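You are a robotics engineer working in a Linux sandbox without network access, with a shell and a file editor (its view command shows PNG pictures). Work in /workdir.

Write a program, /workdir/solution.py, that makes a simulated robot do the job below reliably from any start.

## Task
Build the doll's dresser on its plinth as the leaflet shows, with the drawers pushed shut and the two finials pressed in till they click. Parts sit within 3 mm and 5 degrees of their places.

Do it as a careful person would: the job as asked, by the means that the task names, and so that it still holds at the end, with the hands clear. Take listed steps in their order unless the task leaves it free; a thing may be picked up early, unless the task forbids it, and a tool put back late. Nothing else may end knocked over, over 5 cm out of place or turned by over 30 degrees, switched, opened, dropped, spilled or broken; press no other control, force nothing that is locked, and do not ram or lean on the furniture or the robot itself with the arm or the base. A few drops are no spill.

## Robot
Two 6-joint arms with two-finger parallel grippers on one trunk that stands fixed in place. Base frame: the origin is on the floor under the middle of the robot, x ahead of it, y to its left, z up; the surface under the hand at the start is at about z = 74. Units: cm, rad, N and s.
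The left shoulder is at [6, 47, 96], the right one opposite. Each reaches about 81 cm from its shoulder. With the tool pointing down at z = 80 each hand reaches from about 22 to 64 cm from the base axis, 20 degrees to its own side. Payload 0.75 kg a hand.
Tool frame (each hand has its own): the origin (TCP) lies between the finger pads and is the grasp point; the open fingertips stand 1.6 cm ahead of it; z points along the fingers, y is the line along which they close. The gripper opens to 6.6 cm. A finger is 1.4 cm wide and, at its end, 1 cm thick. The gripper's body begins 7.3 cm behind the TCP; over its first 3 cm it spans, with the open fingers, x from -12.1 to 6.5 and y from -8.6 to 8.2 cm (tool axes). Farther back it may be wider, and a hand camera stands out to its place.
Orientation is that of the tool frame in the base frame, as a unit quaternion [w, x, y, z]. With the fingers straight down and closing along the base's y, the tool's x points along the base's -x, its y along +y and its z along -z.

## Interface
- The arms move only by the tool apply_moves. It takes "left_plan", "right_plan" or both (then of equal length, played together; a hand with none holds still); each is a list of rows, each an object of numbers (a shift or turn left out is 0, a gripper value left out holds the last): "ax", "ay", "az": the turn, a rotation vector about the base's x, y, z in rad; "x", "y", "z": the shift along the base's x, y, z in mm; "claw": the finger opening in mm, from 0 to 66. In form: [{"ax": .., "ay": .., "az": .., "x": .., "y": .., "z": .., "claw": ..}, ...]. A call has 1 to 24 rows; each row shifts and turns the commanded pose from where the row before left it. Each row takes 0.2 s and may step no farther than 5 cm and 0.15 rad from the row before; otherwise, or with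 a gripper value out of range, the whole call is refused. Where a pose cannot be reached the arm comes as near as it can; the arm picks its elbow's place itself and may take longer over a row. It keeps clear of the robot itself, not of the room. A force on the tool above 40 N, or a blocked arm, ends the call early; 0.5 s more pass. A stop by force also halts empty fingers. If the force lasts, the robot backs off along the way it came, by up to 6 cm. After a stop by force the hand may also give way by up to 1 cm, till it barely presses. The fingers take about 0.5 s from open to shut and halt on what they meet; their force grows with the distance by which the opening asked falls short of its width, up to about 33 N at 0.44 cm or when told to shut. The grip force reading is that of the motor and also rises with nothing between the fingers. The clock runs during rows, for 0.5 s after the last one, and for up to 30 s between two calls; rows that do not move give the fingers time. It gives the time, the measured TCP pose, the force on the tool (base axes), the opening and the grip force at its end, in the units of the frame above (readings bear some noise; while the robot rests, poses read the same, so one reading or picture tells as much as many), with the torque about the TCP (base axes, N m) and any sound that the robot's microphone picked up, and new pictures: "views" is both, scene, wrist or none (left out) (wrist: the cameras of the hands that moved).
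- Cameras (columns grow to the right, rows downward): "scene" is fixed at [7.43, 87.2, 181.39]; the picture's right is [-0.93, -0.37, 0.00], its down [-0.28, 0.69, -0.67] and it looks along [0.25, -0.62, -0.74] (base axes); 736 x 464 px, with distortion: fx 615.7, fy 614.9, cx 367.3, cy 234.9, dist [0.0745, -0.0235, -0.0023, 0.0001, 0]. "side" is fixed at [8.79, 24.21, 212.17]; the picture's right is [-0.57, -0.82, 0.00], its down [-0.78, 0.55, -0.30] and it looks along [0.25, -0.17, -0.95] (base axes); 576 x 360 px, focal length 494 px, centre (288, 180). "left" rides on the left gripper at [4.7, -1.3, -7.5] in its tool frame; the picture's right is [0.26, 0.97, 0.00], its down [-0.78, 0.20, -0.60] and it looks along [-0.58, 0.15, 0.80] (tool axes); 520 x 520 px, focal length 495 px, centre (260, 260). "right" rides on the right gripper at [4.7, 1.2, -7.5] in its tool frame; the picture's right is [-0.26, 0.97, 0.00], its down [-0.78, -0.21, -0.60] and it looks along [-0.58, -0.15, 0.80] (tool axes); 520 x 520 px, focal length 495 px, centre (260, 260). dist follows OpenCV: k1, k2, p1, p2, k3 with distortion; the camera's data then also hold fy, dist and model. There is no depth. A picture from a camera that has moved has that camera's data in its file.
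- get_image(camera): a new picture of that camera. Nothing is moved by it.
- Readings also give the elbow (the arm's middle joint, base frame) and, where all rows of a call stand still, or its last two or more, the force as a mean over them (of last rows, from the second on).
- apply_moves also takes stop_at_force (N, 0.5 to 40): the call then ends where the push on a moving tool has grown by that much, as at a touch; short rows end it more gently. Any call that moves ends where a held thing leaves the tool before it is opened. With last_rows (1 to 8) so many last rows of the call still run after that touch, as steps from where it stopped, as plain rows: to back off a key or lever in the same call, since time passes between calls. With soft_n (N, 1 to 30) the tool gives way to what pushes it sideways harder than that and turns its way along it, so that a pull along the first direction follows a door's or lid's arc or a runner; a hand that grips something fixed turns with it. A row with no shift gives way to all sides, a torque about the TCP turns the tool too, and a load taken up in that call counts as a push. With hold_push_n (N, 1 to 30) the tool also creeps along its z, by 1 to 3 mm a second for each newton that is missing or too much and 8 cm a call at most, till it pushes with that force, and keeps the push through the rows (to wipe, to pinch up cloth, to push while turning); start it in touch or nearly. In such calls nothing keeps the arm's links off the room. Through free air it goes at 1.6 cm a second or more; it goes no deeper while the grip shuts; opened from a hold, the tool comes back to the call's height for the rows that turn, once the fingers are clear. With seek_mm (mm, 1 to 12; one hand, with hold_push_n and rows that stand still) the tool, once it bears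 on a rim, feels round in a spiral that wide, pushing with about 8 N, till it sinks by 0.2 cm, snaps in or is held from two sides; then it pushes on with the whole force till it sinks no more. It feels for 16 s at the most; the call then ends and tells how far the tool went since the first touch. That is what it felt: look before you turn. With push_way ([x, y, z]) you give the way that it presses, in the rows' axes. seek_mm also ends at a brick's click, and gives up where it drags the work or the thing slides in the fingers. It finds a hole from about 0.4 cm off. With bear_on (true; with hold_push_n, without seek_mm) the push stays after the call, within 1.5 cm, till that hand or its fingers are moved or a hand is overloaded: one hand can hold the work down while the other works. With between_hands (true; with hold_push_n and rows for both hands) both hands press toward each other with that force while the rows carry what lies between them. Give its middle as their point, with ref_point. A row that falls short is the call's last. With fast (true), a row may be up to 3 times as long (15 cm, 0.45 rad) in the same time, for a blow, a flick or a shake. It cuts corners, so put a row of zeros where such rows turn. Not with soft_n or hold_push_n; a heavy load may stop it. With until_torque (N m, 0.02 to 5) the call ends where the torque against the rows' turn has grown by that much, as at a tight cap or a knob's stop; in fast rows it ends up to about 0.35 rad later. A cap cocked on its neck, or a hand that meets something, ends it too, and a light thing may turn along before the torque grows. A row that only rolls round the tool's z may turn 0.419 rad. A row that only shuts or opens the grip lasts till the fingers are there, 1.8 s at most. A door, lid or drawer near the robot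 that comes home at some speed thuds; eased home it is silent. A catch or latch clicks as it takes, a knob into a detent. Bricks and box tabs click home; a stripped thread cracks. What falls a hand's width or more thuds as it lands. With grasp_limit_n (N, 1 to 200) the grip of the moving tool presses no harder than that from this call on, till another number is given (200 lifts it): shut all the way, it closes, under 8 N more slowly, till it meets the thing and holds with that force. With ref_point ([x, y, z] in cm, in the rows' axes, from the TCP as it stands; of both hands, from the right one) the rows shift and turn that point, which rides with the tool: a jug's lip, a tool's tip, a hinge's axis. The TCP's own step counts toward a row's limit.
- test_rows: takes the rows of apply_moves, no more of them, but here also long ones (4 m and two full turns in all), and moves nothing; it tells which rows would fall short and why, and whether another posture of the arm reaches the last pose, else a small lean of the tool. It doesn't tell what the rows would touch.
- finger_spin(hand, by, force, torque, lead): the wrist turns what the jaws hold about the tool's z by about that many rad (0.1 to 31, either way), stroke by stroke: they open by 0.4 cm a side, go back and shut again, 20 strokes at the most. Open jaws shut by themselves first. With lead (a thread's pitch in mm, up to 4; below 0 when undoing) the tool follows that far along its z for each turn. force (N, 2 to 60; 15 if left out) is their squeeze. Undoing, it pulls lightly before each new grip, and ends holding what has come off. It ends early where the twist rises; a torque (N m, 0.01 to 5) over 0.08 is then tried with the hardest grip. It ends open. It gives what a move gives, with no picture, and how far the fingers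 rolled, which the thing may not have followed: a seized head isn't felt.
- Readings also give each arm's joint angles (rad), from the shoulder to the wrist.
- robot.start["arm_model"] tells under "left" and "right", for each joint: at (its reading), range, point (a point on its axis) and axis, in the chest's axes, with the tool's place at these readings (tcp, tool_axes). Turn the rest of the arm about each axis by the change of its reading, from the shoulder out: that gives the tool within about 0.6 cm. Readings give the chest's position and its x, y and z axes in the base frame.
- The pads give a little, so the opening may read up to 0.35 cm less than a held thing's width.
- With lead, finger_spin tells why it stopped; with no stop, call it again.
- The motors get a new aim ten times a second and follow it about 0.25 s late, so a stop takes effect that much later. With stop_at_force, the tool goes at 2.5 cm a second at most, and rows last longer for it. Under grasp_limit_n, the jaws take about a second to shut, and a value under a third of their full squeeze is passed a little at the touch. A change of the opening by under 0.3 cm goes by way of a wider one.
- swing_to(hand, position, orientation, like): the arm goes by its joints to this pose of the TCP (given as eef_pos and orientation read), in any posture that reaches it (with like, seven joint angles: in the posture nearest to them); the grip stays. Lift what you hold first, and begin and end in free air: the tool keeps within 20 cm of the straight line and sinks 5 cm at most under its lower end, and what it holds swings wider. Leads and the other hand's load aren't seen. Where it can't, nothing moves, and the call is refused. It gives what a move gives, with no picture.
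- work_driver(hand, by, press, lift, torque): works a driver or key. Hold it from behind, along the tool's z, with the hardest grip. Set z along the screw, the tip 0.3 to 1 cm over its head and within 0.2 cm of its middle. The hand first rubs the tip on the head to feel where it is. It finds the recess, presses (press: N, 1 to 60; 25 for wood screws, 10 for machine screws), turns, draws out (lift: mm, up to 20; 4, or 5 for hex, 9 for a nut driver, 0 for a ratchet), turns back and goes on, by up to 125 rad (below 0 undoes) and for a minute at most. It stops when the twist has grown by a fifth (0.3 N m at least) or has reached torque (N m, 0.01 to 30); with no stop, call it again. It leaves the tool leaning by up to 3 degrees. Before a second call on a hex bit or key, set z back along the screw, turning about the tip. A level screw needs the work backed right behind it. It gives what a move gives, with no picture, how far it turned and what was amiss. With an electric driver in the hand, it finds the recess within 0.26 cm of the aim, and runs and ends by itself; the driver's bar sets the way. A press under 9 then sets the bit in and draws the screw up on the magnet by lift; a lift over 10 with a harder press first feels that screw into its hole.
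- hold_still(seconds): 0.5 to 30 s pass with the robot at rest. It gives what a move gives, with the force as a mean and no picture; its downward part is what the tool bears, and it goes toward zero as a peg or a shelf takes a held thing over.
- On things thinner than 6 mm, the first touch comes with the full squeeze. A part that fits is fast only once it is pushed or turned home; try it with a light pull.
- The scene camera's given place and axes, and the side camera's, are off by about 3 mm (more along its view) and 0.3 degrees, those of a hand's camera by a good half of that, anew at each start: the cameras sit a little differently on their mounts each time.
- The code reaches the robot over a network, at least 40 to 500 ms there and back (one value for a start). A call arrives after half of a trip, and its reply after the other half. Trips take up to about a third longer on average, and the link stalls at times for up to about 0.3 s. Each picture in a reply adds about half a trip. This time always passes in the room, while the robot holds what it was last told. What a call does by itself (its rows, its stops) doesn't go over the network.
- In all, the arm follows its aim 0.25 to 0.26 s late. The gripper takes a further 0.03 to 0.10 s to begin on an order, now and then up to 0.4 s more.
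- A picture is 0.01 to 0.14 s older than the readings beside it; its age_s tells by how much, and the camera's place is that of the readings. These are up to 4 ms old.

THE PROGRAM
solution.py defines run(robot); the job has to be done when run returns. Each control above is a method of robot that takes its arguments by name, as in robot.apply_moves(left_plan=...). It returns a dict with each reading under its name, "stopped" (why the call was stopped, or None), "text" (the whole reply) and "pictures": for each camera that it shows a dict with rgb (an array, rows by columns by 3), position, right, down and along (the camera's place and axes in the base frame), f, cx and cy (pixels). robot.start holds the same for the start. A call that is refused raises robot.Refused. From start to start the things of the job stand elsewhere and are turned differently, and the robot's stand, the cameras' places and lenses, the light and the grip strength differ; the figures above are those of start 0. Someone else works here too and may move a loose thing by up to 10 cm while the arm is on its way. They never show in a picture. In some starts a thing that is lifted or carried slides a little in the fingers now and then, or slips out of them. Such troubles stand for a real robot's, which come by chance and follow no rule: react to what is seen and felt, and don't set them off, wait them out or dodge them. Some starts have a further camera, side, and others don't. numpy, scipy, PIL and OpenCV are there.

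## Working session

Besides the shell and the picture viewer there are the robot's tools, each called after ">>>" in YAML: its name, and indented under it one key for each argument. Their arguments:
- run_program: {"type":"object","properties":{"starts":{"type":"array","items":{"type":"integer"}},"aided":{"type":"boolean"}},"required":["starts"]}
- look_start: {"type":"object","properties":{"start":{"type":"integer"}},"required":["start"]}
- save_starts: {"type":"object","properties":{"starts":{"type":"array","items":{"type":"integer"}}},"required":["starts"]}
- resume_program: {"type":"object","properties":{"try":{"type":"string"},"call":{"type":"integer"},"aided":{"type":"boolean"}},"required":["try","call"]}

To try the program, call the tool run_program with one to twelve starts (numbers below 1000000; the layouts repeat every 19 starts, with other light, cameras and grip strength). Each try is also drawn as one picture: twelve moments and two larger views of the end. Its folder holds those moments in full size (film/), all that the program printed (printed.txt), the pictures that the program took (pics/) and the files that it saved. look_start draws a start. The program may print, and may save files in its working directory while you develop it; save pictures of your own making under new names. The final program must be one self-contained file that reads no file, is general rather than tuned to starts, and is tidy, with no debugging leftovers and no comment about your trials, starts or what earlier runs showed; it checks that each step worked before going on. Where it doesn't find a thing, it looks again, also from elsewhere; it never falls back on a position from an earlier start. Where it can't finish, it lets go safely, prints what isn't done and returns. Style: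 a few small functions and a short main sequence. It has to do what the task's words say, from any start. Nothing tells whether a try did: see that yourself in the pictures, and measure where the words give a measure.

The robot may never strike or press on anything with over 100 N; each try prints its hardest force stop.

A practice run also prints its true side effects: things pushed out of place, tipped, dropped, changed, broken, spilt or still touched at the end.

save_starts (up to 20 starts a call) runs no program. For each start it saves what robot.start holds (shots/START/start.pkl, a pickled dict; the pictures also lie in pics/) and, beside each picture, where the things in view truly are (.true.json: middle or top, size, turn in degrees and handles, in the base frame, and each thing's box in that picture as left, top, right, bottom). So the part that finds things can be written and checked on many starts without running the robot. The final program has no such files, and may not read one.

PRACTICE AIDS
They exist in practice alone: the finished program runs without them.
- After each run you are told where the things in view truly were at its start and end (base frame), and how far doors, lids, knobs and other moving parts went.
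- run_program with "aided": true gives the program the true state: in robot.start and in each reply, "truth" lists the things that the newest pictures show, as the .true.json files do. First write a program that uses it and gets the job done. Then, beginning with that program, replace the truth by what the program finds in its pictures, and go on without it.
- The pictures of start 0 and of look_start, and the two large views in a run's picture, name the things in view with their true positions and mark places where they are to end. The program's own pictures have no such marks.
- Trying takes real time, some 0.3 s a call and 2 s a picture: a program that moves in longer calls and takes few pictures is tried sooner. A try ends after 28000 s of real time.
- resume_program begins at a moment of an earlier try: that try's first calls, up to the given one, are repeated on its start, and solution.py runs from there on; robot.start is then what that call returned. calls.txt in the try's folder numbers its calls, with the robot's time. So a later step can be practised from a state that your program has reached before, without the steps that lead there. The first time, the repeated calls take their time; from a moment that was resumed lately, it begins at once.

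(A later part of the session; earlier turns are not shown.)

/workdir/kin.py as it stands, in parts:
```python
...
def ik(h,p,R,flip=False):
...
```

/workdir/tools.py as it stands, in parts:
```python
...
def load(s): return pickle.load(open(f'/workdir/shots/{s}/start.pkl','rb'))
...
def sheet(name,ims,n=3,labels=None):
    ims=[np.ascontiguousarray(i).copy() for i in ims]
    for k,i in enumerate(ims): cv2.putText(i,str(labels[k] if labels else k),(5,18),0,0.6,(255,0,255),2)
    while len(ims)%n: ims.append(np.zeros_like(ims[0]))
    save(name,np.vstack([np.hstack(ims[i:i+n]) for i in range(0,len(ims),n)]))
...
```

View /workdir/tmp/a.png

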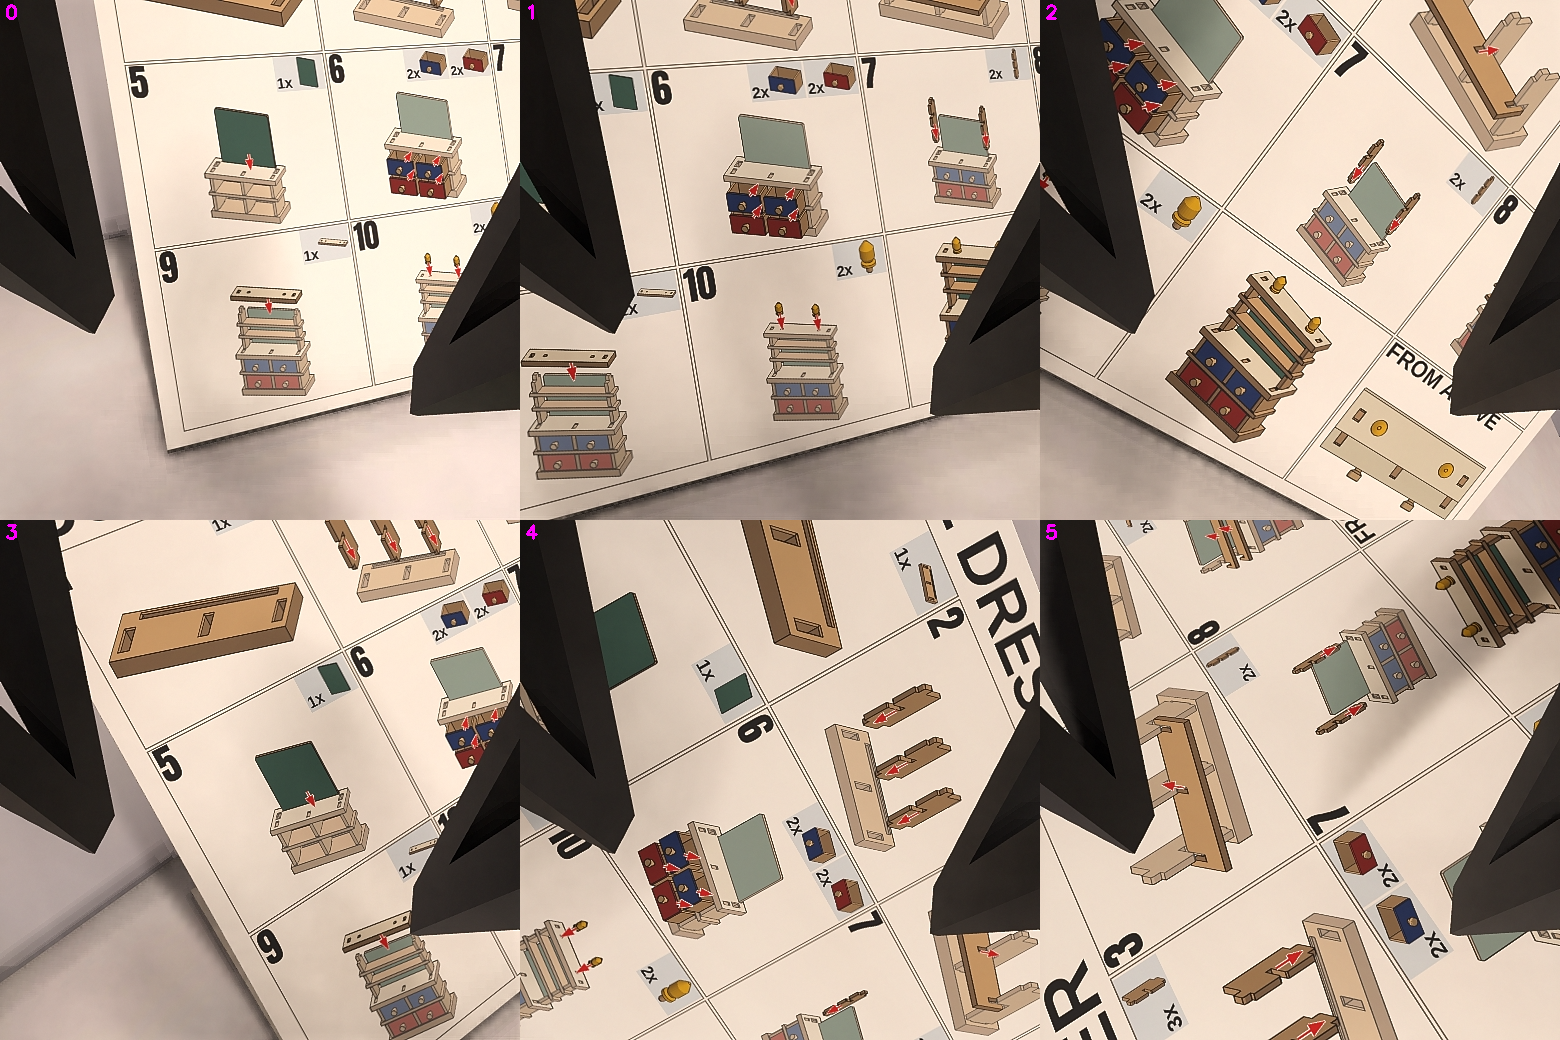

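View /workdir/tmp/b.png

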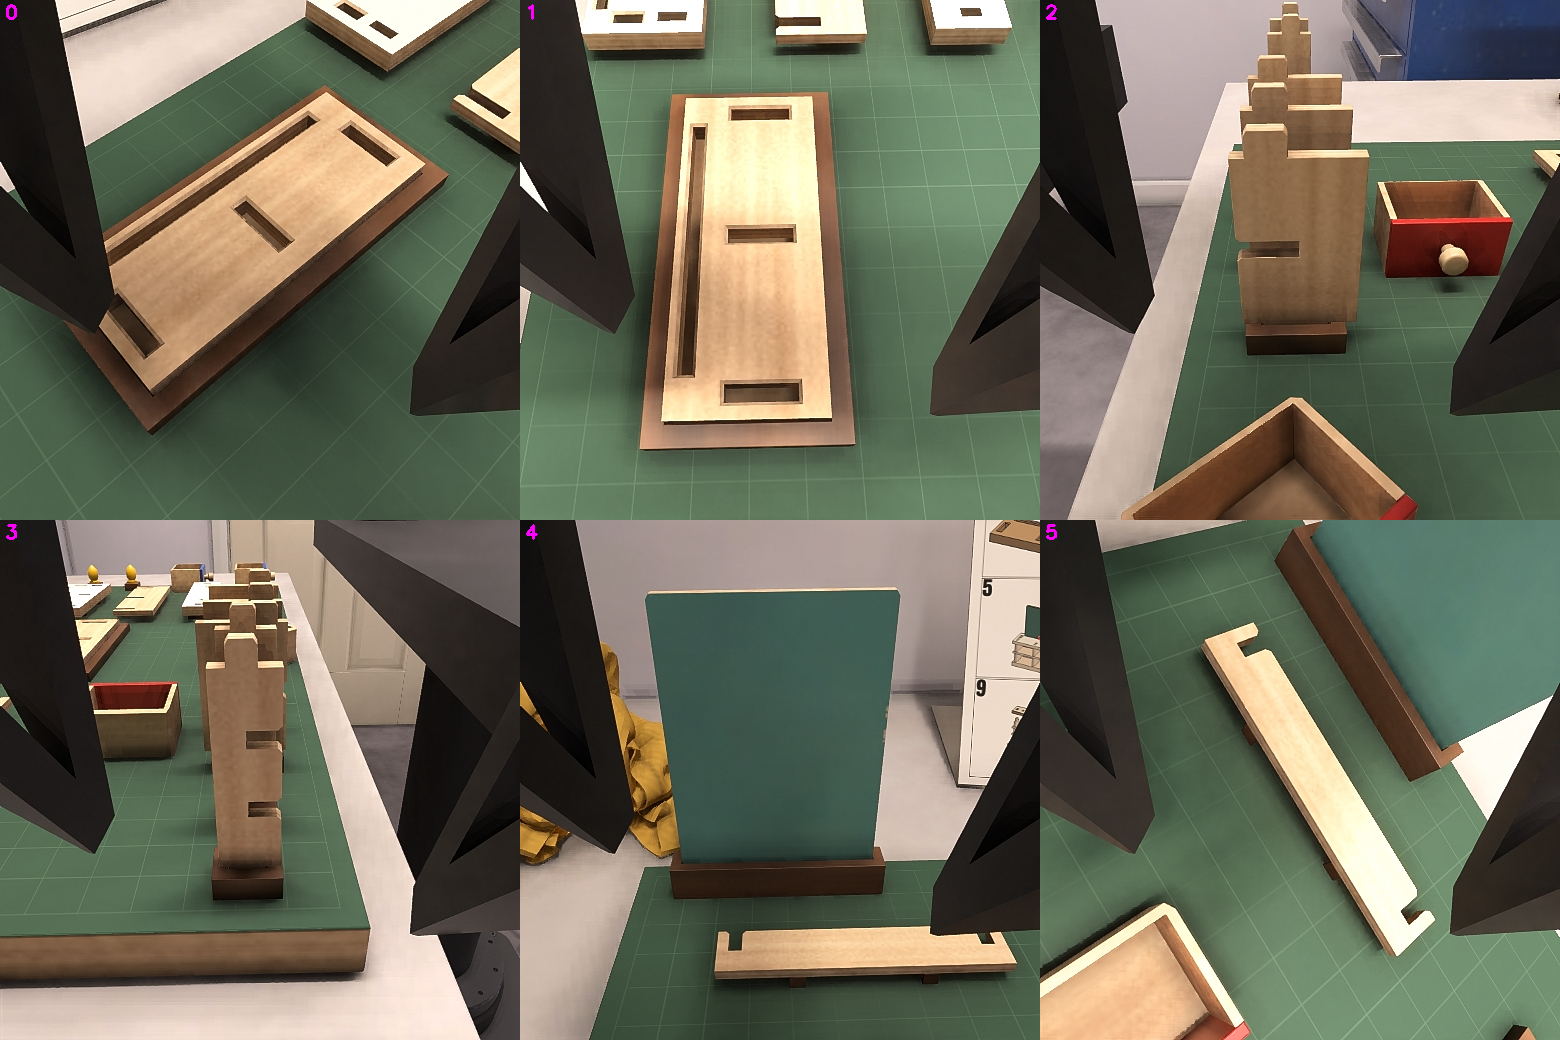

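View /workdir/tmp/c.png

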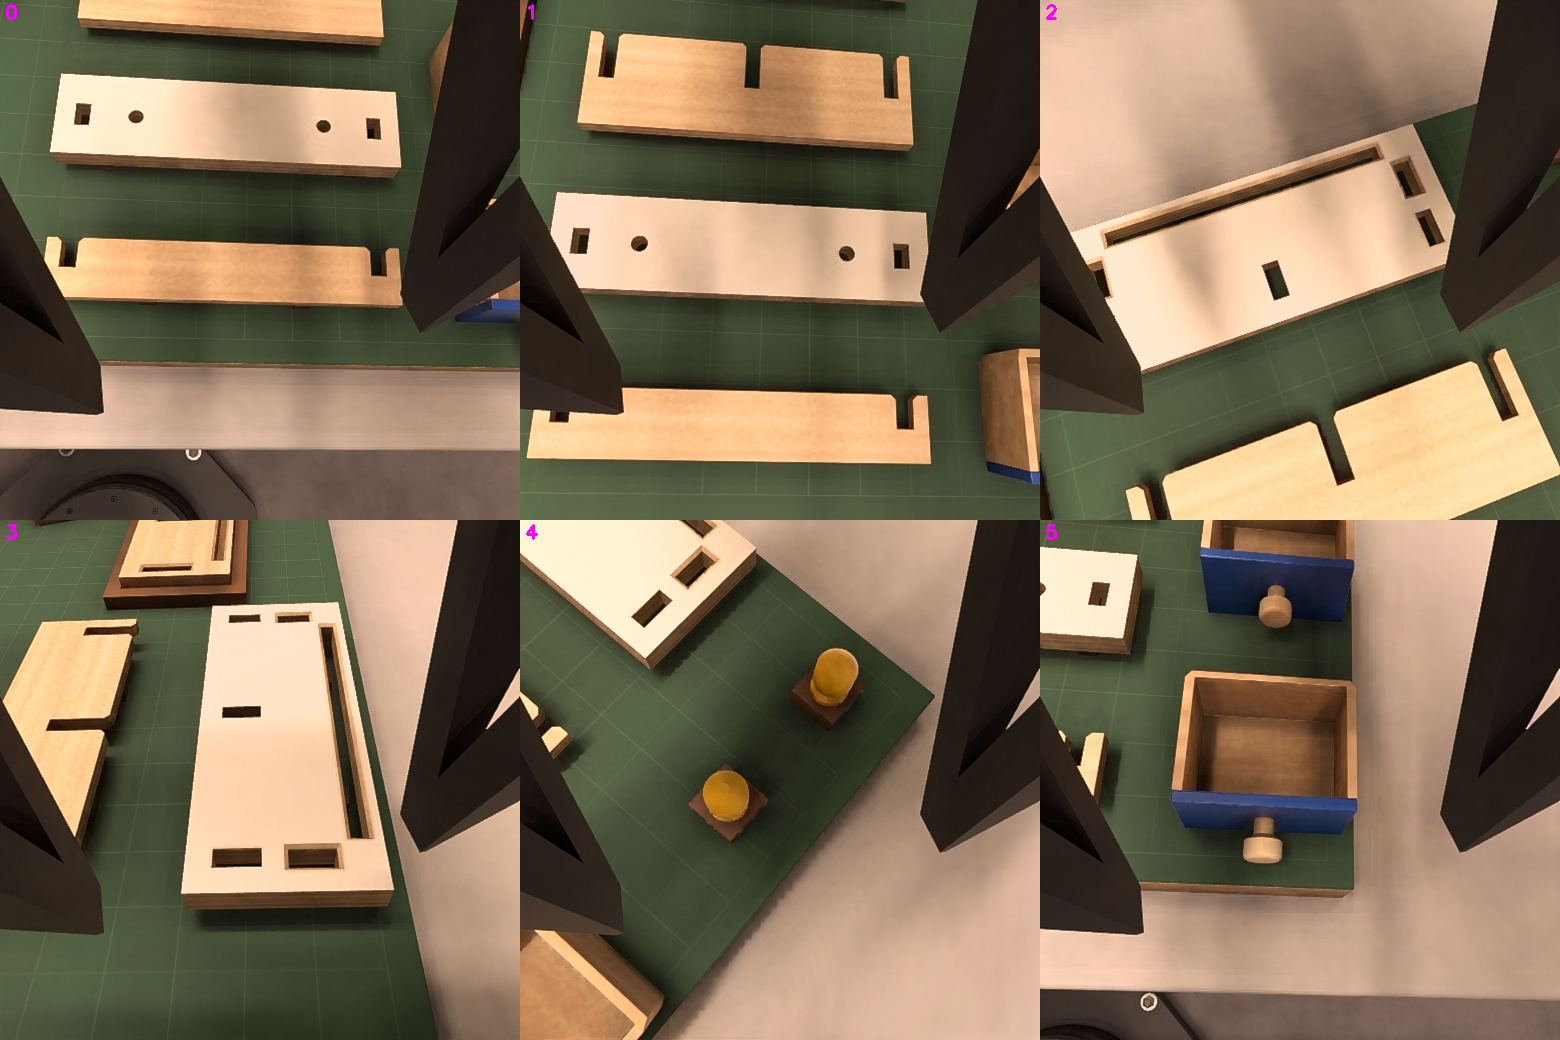

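```bash
cd /workdir; df -h . | tail -1; cat runs/005_start4/calls.txt | head -20; ls runs/005_start4/pics | head; python3 -c "
from kin import *
import pickle
L=pickle.load(open('runs/005_start4/log.pkl','rb'))
np.set_printoptions(linewidth=200,suppress=True,precision=1)
prev=None
for l in L:
    if l[0] in('j0','j1','wait','small','claw'):
        q=np.delete(l[4]['left_joint angles'],2); c=ik('left',l[2],l[3])
        if prev is None: q0=c; prev=1
        print(l[0],(c-q0)*1000,(q-q0)*1000,(q-c)*1000,l[4]['t'])
print(L[-2][4]['text'])
"
```

```text
/dev/vda        252G  1.8G   80G   3% /
1 1.8 s swing_to
2 3.3 s swing_to
3 5.0 s apply_moves
4 7.0 s apply_moves
5 9.1 s apply_moves
6 11.1 s apply_moves
7 13.1 s apply_moves
8 15.1 s apply_moves
9 17.3 s apply_moves
10 18.5 s apply_moves
11 19.6 s apply_moves
12 20.7 s apply_moves
13 21.8 s apply_moves
14 22.9 s apply_moves
15 24.0 s apply_moves
16 25.2 s apply_moves
17 26.3 s apply_moves
18 27.4 s apply_moves
19 28.5 s apply_moves
20 29.6 s apply_moves
000_left.json
000_left.png
000_right.json
000_right.png
000_scene.json
000_scene.png
000_side.json
000_side.png
003_left.json
003_left.png
claw [0. 0. 0. 0. 0. 0.] [ 4.4 11.  -0.3 -0.2  7.5  0.5] [ 4.4 11.  -0.3 -0.2  7.5  0.5] 5.0
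claw [0. 0. 0. 0. 0. 0.] [ 4.4 11.   6.7  1.8 -3.5  0.5] [ 4.4 11.   6.7  1.8 -3.5  0.5] 7.0
claw [0. 0. 0. 0. 0. 0.] [ 4.4 11.   6.7  1.8  1.5 -1.5] [ 4.4 11.   6.7  1.8  1.5 -1.5] 9.1
claw [0. 0. 0. 0. 0. 0.] [ 4.4 11.   6.7  3.8  1.5 -2.5] [ 4.4 11.   6.7  3.8  1.5 -2.5] 11.1
claw [0. 0. 0. 0. 0. 0.] [ 4.4 11.   6.7  6.8  1.5 -6.5] [ 4.4 11.   6.7  6.8  1.5 -6.5] 13.1
claw [0. 0. 0. 0. 0. 0.] [ 4.4 12.   6.7 -0.2 -1.5  2.5] [ 4.4 12.   6.7 -0.2 -1.5  2.5] 15.1
claw [0. 0. 0. 0. 0. 0.] [ 2.4 12.   7.7  3.8 -1.5  0.5] [ 2.4 12.   7.7  3.8 -1.5  0.5] 17.3
j0 [ 6. -0.  0.  0. -0.  0.] [ 2.4 12.   7.7  3.8 -1.5  0.5] [-3.6 12.   7.7  3.8 -1.5  0.5] 18.5
j0 [12. -0.  0. -0.  0.  0.] [ 2.4 12.   7.7  4.8 -1.5  0.5] [-9.6 12.   7.7  4.8 -1.5  0.5] 19.6
j0 [18. -0.  0.  0.  0.  0.] [13.4 12.   7.7  1.8 -1.5  0.5] [-4.6 12.   7.7  1.8 -1.5  0.5] 20.7
j0 [24. -0.  0. -0.  0.  0.] [18.4 12.   7.7  3.8  0.5  0.5] [-5.6 12.   7.7  3.8  0.5  0.5] 21.8
j0 [30. -0.  0. -0. -0.  0.] [25.4 12.   7.7 -0.2  3.5  0.5] [-4.6 12.   7.7 -0.2  3.5  0.5] 22.9
j0 [36. -0.  0.  0. -0.  0.] [30.4 12.   7.7 -0.2  7.5  2.5] [-5.6 12.   7.7 -0.2  7.5  2.5] 24.0
j0 [30. -0.  0. -0. -0.  0.] [30.4 14.   7.7 -0.2  7.5 -2.5] [ 0.4 14.   7.7 -0.2  7.5 -2.5] 25.2
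j0 [24. -0.  0. -0.  0.  0.] [30.4 14.   7.7 -0.2  1.5  0.5] [ 6.4 14.   7.7 -0.2  1.5  0.5] 26.3
j0 [18. -0.  0.  0.  0.  0.] [21.4 14.   7.7  1.8  3.5 -4.5] [ 3.4 14.   7.7  1.8  3.5 -4.5] 27.4
j0 [12. -0.  0. -0.  0.  0.] [20.4 14.   7.7 -2.2  3.5 -2.5] [ 8.4 14.   7.7 -2.2  3.5 -2.5] 28.5
j0 [ 6. -0.  0.  0. -0.  0.] [ 9.4 14.   7.7  3.8  0.5 -2.5] [ 3.4 14.   7.7  3.8  0.5 -2.5] 29.6
j0 [ 0. -0.  0. -0.  0.  0.] [ 4.4 14.   7.7  4.8  0.5 -2.5] [ 4.4 14.   7.7  4.8  0.5 -2.5] 30.7
j0 [-6.  0.  0. -0. -0.  0.] [ 0.4 14.   7.7 -0.2 -1.5 -2.5] [ 6.4 14.   7.7 -0.2 -1.5 -2.5] 31.9
j0 [-12.  -0.   0.  -0.  -0.   0.] [-6.6 14.   7.7  1.8  1.5 -2.5] [ 5.4 14.   7.7  1.8  1.5 -2.5] 33.0
j0 [-18.  -0.   0.  -0.  -0.   0.] [-13.6  14.    7.7   3.8   3.5  -2.5] [ 4.4 14.   7.7  3.8  3.5 -2.5] 34.1
j0 [-24.  -0.   0.  -0.  -0.   0.] [-14.6  14.    6.7  -0.2   3.5  -2.5] [ 9.4 14.   6.7 -0.2  3.5 -2.5] 35.2
j0 [-30.   0.   0.  -0.  -0.   0.] [-25.6  14.    6.7   4.8   1.5  -2.5] [ 4.4 14.   6.7  4.8  1.5 -2.5] 36.4
j0 [-36.   0.   0.  -0.   0.   0.] [-28.6  14.    7.7   1.8   1.5  -2.5] [ 7.4 14.   7.7  1.8  1.5 -2.5] 37.5
j0 [-24.  -0.   0.  -0.  -0.   0.] [-28.6  14.    7.7   3.8   5.5  -1.5] [-4.6 14.   7.7  3.8  5.5 -1.5] 38.7
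j0 [-12.  -0.   0.  -0.  -0.   0.] [-14.6  14.    7.7   1.8   7.5  -1.5] [-2.6 14.   7.7  1.8  7.5 -1.5] 39.8
j0 [ 0. -0.  0. -0.  0.  0.] [-6.6 14.   7.7  1.8  0.5 -1.5] [-6.6 14.   7.7  1.8  0.5 -1.5] 40.9
j1 [ 0.  6.  0.  0. -0.  0.] [-4.6 14.   7.7  3.8  1.5 -2.5] [-4.6  8.   7.7  3.8  1.5 -2.5] 42.1
j1 [ 0. 12.  0.  0. -0.  0.] [-4.6 18.   7.7  3.8 -1.5 -2.5] [-4.6  6.   7.7  3.8 -1.5 -2.5] 43.2
j1 [ 0. 18.  0.  0.  0.  0.] [-4.6 21.   7.7  3.8 -3.5 -2.5] [-4.6  3.   7.7  3.8 -3.5 -2.5] 44.3
j1 [-0. 24. -0.  0.  0. -0.] [-4.6 32.   7.7  3.8  5.5 -2.5] [-4.6  8.   7.7  3.8  5.5 -2.5] 45.4
j1 [ 0. 30.  0. -0.  0.  0.] [-4.6 39.   7.7  3.8  0.5 -1.5] [-4.6  9.   7.7  3.8  0.5 -1.5] 46.5
j1 [ 0. 36.  0.  0.  0.  0.] [-2.6 44.   7.7  1.8  0.5 -1.5] [-2.6  8.   7.7  1.8  0.5 -1.5] 47.6
j1 [ 0. 30.  0. -0.  0.  0.] [-2.6 44.   7.7  1.8  7.5 -1.5] [-2.6 14.   7.7  1.8  7.5 -1.5] 48.8
j1 [-0. 24. -0.  0.  0. -0.] [-2.6 44.   7.7  1.8  3.5 -1.5] [-2.6 20.   7.7  1.8  3.5 -1.5] 49.9
j1 [ 0. 18.  0.  0.  0.  0.] [-2.6 44.   7.7  1.8  8.5 -2.5] [-2.6 26.   7.7  1.8  8.5 -2.5] 51.0
j1 [ 0. 12.  0.  0. -0.  0.] [-0.6 42.   6.7 -0.2  0.5  2.5] [-0.6 30.   6.7 -0.2  0.5  2.5] 52.1
j1 [ 0.  6.  0.  0. -0.  0.] [-0.6 42.   6.7 -0.2  5.5  2.5] [-0.6 36.   6.7 -0.2  5.5  2.5] 53.2
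j1 [ 0. -0.  0. -0.  0.  0.] [-0.6 35.   6.7  1.8  5.5 -1.5] [-0.6 35.   6.7  1.8  5.5 -1.5] 54.3
j1 [-0. -6.  0.  0. -0.  0.] [-0.6 30.   6.7  1.8  5.5 -1.5] [-0.6 36.   6.7  1.8  5.5 -1.5] 55.5
j1 [  0. -12.   0.  -0.  -0.   0.] [-0.6 26.   6.7  1.8  7.5 -1.5] [-0.6 38.   6.7  1.8  7.5 -1.5] 56.6
j1 [  0. -18.   0.  -0.   0.   0.] [-0.6 16.   6.7  1.8  7.5 -1.5] [-0.6 34.   6.7  1.8  7.5 -1.5] 57.7
j1 [  0. -24.   0.   0.  -0.   0.] [-0.6  9.   6.7  1.8  5.5 -1.5] [-0.6 33.   6.7  1.8  5.5 -1.5] 58.8
j1 [  0. -30.   0.   0.   0.   0.] [-0.6  0.   6.7  1.8  0.5  0.5] [-0.6 30.   6.7  1.8  0.5  0.5] 59.9
j1 [  0. -36.   0.   0.   0.   0.] [-0.6 -2.   6.7  1.8  5.5  0.5] [-0.6 34.   6.7  1.8  5.5  0.5] 61.0
j1 [  0. -24.   0.   0.  -0.   0.] [-0.6 -2.   6.7  1.8  3.5  0.5] [-0.6 22.   6.7  1.8  3.5  0.5] 62.2
j1 [  0. -12.   0.  -0.  -0.   0.] [-0.6 -2.   6.7  3.8  3.5  0.5] [-0.6 10.   6.7  3.8  3.5  0.5] 63.3
j1 [ 0. -0.  0. -0.  0.  0.] [-0.6  4.   6.7  1.8 -1.5  0.5] [-0.6  4.   6.7  1.8 -1.5  0.5] 64.4
wait [ 0. -0.  0. -0.  0.  0.] [ 0.4 14.   9.7  1.8 -1.5 -4.5] [ 0.4 14.   9.7  1.8 -1.5 -4.5] 161.1
wait [ 0. -0.  0. -0.  0.  0.] [ 0.4 14.  11.7  1.8 -1.5 -4.5] [ 0.4 14.  11.7  1.8 -1.5 -4.5] 162.9
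wait [ 0. -0.  0. -0.  0.  0.] [ 0.4 14.  11.7  1.8 -1.5 -4.5] [ 0.4 14.  11.7  1.8 -1.5 -4.5] 164.8
wait [ 0. -0.  0. -0.  0.  0.] [ 0.4 14.  11.7  1.8 -1.5 -4.5] [ 0.4 14.  11.7  1.8 -1.5 -4.5] 166.8
wait [ 0. -0.  0. -0.  0.  0.] [ 0.4 14.  11.7  1.8 -1.5 -4.5] [ 0.4 14.  11.7  1.8 -1.5 -4.5] 168.7
wait [ 0. -0.  0. -0.  0.  0.] [ 0.4 14.  11.7  1.8 -1.5 -4.5] [ 0.4 14.  11.7  1.8 -1.5 -4.5] 170.6
small [ -3.5   1.  -10.2  -6.1  -0.1 -17.8] [  0.4  12.   -2.3  -5.2   0.5 -11.5] [ 3.9 11.   7.9  0.9  0.7  6.4] 204.4
small [  3.6  -1.3 -14.2 -28.8   6.2  -3.6] [  0.4  12.   -0.3 -24.2   5.5  -6.5] [-3.2 13.3 13.9  4.5 -0.6 -2.9] 205.5
small [ -6.4  -2.8  21.8  -0.6   1.  -17.8] [  0.4  11.   28.7  -2.2   0.5 -18.5] [ 6.8 13.9  6.9 -1.6 -0.5 -0.6] 206.6
small [19.8 11.  12.8  0.6 11.   4.5] [16.4 11.  30.7  1.8 10.5 -2.5] [-3.4  0.  17.9  1.2 -0.5 -6.9] 207.7
small [  7.4  -1.8 -17.7  12.3 -23.2  -2.9] [ 16.4  12.    9.7  11.8 -22.5   0.5] [ 9.1 13.9 27.3 -0.6  0.8  3.4] 208.8
small [ -2.5 -12.5   7.4  -2.4  -5.2   6.2] [ 6.4 12.  16.7 -0.2 -6.5  4.5] [ 8.9 24.6  9.3  2.2 -1.2 -1.7] 209.9
small [ -5.7  16.7   4.2  -5.7 -23.3 -15.7] [  0.4  16.   20.7  -3.2 -26.5 -15.5] [ 6.1 -0.6 16.4  2.4 -3.1  0.2] 211.0
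small [ 13.   -0.6  -3.4  19.7 -15.4  -7. ] [ 13.4  16.   20.7  11.8 -15.5  -1.5] [ 0.4 16.7 24.1 -8.  -0.1  5.6] 212.1
small [ -5.7   7.   -8.   -7.4 -19.3   8.8] [  4.4  16.   16.7  -5.2 -17.5   5.5] [10.1  9.  24.6  2.1  1.8 -3.2] 213.2
small [  9.7  -5.7   2.  -15.5  -5.7  16.5] [  9.4  16.   16.7 -19.2  -6.5  19.5] [-0.3 21.8 14.7 -3.7 -0.8  3. ] 214.3
small [ 1.6 27.7 -9.4  7.  -2.3  6.8] [ 9.4 30.  13.7 -0.2 -3.5 12.5] [ 7.8  2.3 23.1 -7.2 -1.1  5.7] 215.4
small [ -0.1  -6.7 -10.4  36.8  -0.9 -24.2] [  7.4  18.   13.7  34.8  -5.5 -18.5] [ 7.5 24.8 24.1 -2.  -4.5  5.7] 216.5
small [-7.8  8.1 -6.  16.3 12.  -1.8] [-2.6 18.  13.7 24.8 12.5 -9.5] [ 5.2  9.9 19.7  8.4  0.5 -7.6] 217.6
small [ -5.7 -12.1  -8.4 -17.7  14.5  19.1] [ -2.6  16.    9.7 -12.2  17.5  11.5] [ 3.1 28.1 18.1  5.4  3.1 -7.6] 218.7
small [-15.1 -14.2 -21.2 -11.6 -37.3 -13.7] [ -7.6  14.   -2.3 -14.2 -31.5  -2.5] [ 7.5 28.2 18.9 -2.7  5.8 11.2] 219.8
small [15.6 -4.1 10.3 -5.9 21.1  2.4] [13.4 12.   6.7 -3.2 28.5 -4.5] [-2.2 16.2 -3.6  2.6  7.4 -6.9] 221.1
small [ -4.6  30.6  -3.9 -14.7   2.4  -0.5] [  2.4  33.    7.7 -10.2   0.5  -2.5] [ 7.   2.4 11.6  4.4 -1.9 -2. ] 222.2
small [ 12.8 -11.1   9.7  10.2  -8.    2. ] [11.4 19.   9.7  8.8  0.5 -1.5] [-1.4 30.1  0.  -1.5  8.6 -3.4] 223.3
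small [-10.   28.1  -8.4  -5.4 -12.8  -4.2] [ -2.6  32.   11.7  -0.2 -13.5  -1.5] [ 7.4  3.9 20.1  5.2 -0.7  2.7] 224.4
small [ -0.1   9.2  -7.3  -2.2 -17.   -9.9] [ -0.6  32.   11.7  -5.2 -13.5  -2.5] [-0.5 22.8 19.  -3.   3.5  7.5] 225.6
small [ 33.1  12.5  -9.4 -16.  -11.7  -0.3] [ 34.4  32.    9.7 -14.2 -10.5  -1.5] [ 1.3 19.6 19.   1.8  1.3 -1.2] 226.7
small [  0.4  -8.9 -15.4  17.1   5.4  -4.5] [ 6.4 18.   2.7 13.8  5.5 -1.5] [ 6.  27.  18.1 -3.3  0.1  3. ] 227.8
small [ -2.6  -6.4 -35.2   1.4 -12.8 -12. ] [  2.4  16.   -9.3   4.8 -10.5  -9.5] [ 5.1 22.4 25.9  3.4  2.4  2.6] 228.9
small [ -7.7   8.8 -14.  -17.2   7.7   9.1] [  0.4  16.   -6.3 -17.2   3.5   4.5] [ 8.1  7.3  7.7 -0.  -4.1 -4.5] 230.0
small [-11.5   6.7  -3.5   3.6 -15.1  10. ] [ -2.6  16.    2.7   1.8 -13.5   7.5] [ 8.9  9.3  6.2 -1.9  1.7 -2.5] 231.1
small [ 14.4   7.6   6.7 -45.3   3.1  -0.3] [ 13.4  16.   13.7 -45.2   0.5   7.5] [-1.   8.4  7.   0.  -2.6  7.8] 232.3
small [-1.8 -7.6  0.7  4.9 -3.2 -5.6] [ 6.4 16.  13.7  3.8 -5.5 -2.5] [ 8.2 23.6 13.  -1.2 -2.3  3.1] 233.4
small [ 14.8 -13.3  12.4   2.1  -9.7  -3.5] [13.4 16.  14.7  3.8 -3.5 -2.5] [-1.3 29.3  2.3  1.6  6.2  1. ] 234.5
small [-11.    8.1   4.2  -6.7 -13.2   3.6] [-6.6 16.  13.7 -3.2 -6.5  2.5] [ 4.5  7.9  9.5  3.4  6.8 -1.1] 235.6
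small [11.5 -1.4  5.  -4.5  0.8 -3.5] [ 7.4 16.  14.7 -5.2  0.5  2.5] [-4.1 17.4  9.6 -0.7 -0.3  6. ] 236.8
small [  3.5 -18.1   7.7  -2.8   4.3  -4.1] [ 9.4  9.  14.7 -3.2  5.5 -1.5] [ 5.9 27.2  6.9 -0.5  1.2  2.6] 237.9
small [  3.8 -12.9  14.3 -20.4 -12.5   2.8] [  7.4   9.   18.7 -23.2  -8.5   4.5] [ 3.6 21.9  4.4 -2.8  4.   1.7] 239.0
small [ 17.6   3.3  -3.  -17.1  -2.3  -0.2] [ 11.4  11.   14.7 -19.2  -1.5   4.5] [-6.1  7.7 17.6 -2.1  0.8  4.8] 240.1
small [ 20.3   7.5 -18.3  24.3  -4.7 -10.6] [14.4 12.   2.7 22.8 -6.5 -8.5] [-5.9  4.6 21.  -1.6 -1.7  2.1] 241.2
small [17.7 -0.6 -4.4  2.6 10.1 11.9] [14.4 12.   2.7  6.8  7.5  5.5] [-3.3 12.6  7.1  4.1 -2.6 -6.4] 242.3
small [-16.5  24.   11.4  -4.6  -9.8 -11.6] [-7.6 25.  20.7 -3.2 -8.5  0.5] [ 8.9  1.1  9.3  1.3  1.4 12.2] 243.4
small [ 1.5 -7.8 -9.2  9.7  4.4 -4.7] [ 2.4 21.  11.7  4.8  5.5 -2.5] [ 0.9 28.8 20.8 -5.   1.2  2.3] 244.5
small [  8.8  16.4 -13.1  -7.2  11.3   8.6] [  7.4  21.   11.7 -10.2   7.5  12.5] [-1.4  4.6 24.8 -3.  -3.8  3.9] 245.6
small [  2.7  13.9 -13.1 -17.7 -10.4   1.5] [  7.4  21.    2.7 -19.2  -1.5   9.5] [ 4.7  7.1 15.7 -1.5  8.9  8.1] 246.7
small [ -9.6  -5.8 -11.7  -7.4 -12.1   4.4] [ -0.6  21.    2.7  -9.2 -10.5   7.5] [ 9.  26.9 14.4 -1.8  1.6  3.1] 247.8
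t: 297.4
left_eef_pos: [37.7, 16.95, 91.79]
left_orientation: [0.256, 0.655, 0.656, -0.275]
left_ft_force: [8.0, -4.8, -2.5]
left_mean force: [8.44, -5.15, -2.17]
left_torque: [0.06, 0.11, -0.05]
left_opening: 0.54
left_grip_force: 0.1
left_joint angles: [0.466, 0.206, 0.0, 2.007, 1.005, 0.845, -1.775]
left_elbow: [16.99, 41.61, 123.93]
right_eef_pos: [35.85, -10.25, 97.17]
right_orientation: [0.316, -0.581, 0.7, 0.27]
right_ft_force: [-0.8, -0.7, 0.3]
right_mean force: [-0.84, -0.78, 0.83]
right_torque: [0.0, 0.04, -0.04]
right_opening: 6.61
right_grip_force: 0.0
right_joint angles: [0.675, 0.103, 0.0, 1.991, 1.054, 0.614, -1.475]
right_elbow: [13.07, -41.17, 125.09]
left joints allow a turn about the tool's z of: [1.222, -4.712]
chest position: [-0.0, 0.01, 96.0]
chest axes: [[1.0, 0.0, 0.0], [0.0, 1.0, 0.0], [0.0, 0.0, 1.0]]
```

```bash
cd /workdir; cat > tmp/env.py <<'E'
import sys; sys.path.insert(0,'/workdir')
from tools import *
OFF={0:(0,0),8:(0,0),11:(0,0),1:(-5,0),3:(0,5),15:(0,5),17:(0,5),4:(-5,10),6:(5,10),7:(0,-5),16:(0,-5),18:(5,0)}
def origin(s):
    o=OFF.get(s%19,(-5,-5)); return np.array([54+o[0],7.5+o[1],76.5])
def pr(pic,P):
    R=np.array([pic['right'],pic['down'],pic['along']]); c=(np.array(P,float)-pic['position'])@R.T
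    K=np.array([[pic['f'],0,pic['cx']],[0,pic.get('fy',pic['f']),pic['cy']],[0,0,1]])
    return cv2.projectPoints(c,np.zeros(3),np.zeros(3),K,np.array(pic.get('dist',[0]*5),float))[0][:,0]
ims=[]
for s in (0,4,6,7,13,18):
    pic=load(s)['pictures']['scene']; im=pic['rgb'].copy(); o=origin(s)
    def poly(P,c): cv2.polylines(im,[np.round(pr(pic,P)).astype(np.int32)],True,c,1)
    poly(o+[(-21,-34,0),(9,-34,0),(9,34,0),(-21,34,0)],(255,0,255))
    poly(o+[(12,-29,-1.8),(12,12.5,-1.8),(33,12.5,23),(33,-29,23)],(255,0,0))
    poly([(17,-60,83),(17,60,83),(-20,60,83),(-20,-60,83)],(0,255,255))
    poly(o+[(-24,-60,-1.8),(-24,60,-1.8)],(0,255,0))
    ims.append(im)
    print({k:v for k,v in pic.items() if k!='rgb'})
sheet('a',ims,2,[0,4,6,7,13,18])
E
python3 tmp/env.py
```

```text
{'position': array([  7.43,  87.2 , 181.39]), 'right': array([-0.9284, -0.3715,  0.    ]), 'down': array([-0.2754,  0.6882, -0.6712]), 'along': array([ 0.2494, -0.6232, -0.7413]), 'f': 615.7, 'cx': 367.3, 'cy': 234.9, 'fy': 614.9, 'dist': array([ 0.0745, -0.0235, -0.0023,  0.0001,  0.    ]), 'model': 'radial', 'age_s': 0.118}
{'position': array([  1.95, 115.08, 155.83]), 'right': array([-0.9415, -0.337 ,  0.    ]), 'down': array([-0.1885,  0.5268, -0.8288]), 'along': array([ 0.2793, -0.7804, -0.5595]), 'f': 615.7, 'cx': 367.3, 'cy': 234.9, 'fy': 614.9, 'dist': array([ 0.0745, -0.0235, -0.0023,  0.0001,  0.    ]), 'model': 'radial', 'age_s': 0.048}
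{'position': array([ 31.52, -44.48, 162.65]), 'right': array([ 0.9446, -0.3283,  0.    ]), 'down': array([-0.2614, -0.7521, -0.6049]), 'along': array([ 0.1986,  0.5714, -0.7963]), 'f': 556.1, 'cx': 367.3, 'cy': 234.9, 'fy': 555.4, 'dist': array([ 0.0745, -0.0235, -0.0023,  0.0001,  0.    ]), 'model': 'radial', 'age_s': 0.094}
{'position': array([ 40.22,  71.32, 142.61]), 'right': array([-1.    ,  0.0052,  0.    ]), 'down': array([ 0.0034,  0.6594, -0.7518]), 'along': array([-0.0039, -0.7518, -0.6594]), 'f': 512.3, 'cx': 367.3, 'cy': 234.9, 'fy': 511.7, 'dist': array([ 0.0745, -0.0235, -0.0023,  0.0001,  0.    ]), 'model': 'radial', 'age_s': 0.082}
{'position': array([ 21.51,  79.14, 145.34]), 'right': array([-0.9611, -0.2761,  0.    ]), 'down': array([-0.1707,  0.5943, -0.7859]), 'along': array([ 0.217 , -0.7554, -0.6184]), 'f': 615.7, 'cx': 367.3, 'cy': 234.9, 'fy': 614.9, 'dist': array([ 0.0745, -0.0235, -0.0023,  0.0001,  0.    ]), 'model': 'radial', 'age_s': 0.013}
{'position': array([ 54.31,  62.79, 168.13]), 'right': array([-0.9925,  0.1221,  0.    ]), 'down': array([ 0.0994,  0.8079, -0.5809]), 'along': array([-0.0709, -0.5765, -0.814 ]), 'f': 497.5, 'cx': 367.3, 'cy': 234.9, 'fy': 496.8, 'dist': array([ 0.0745, -0.0235, -0.0023,  0.0001,  0.    ]), 'model': 'radial', 'age_s': 0.113}
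```

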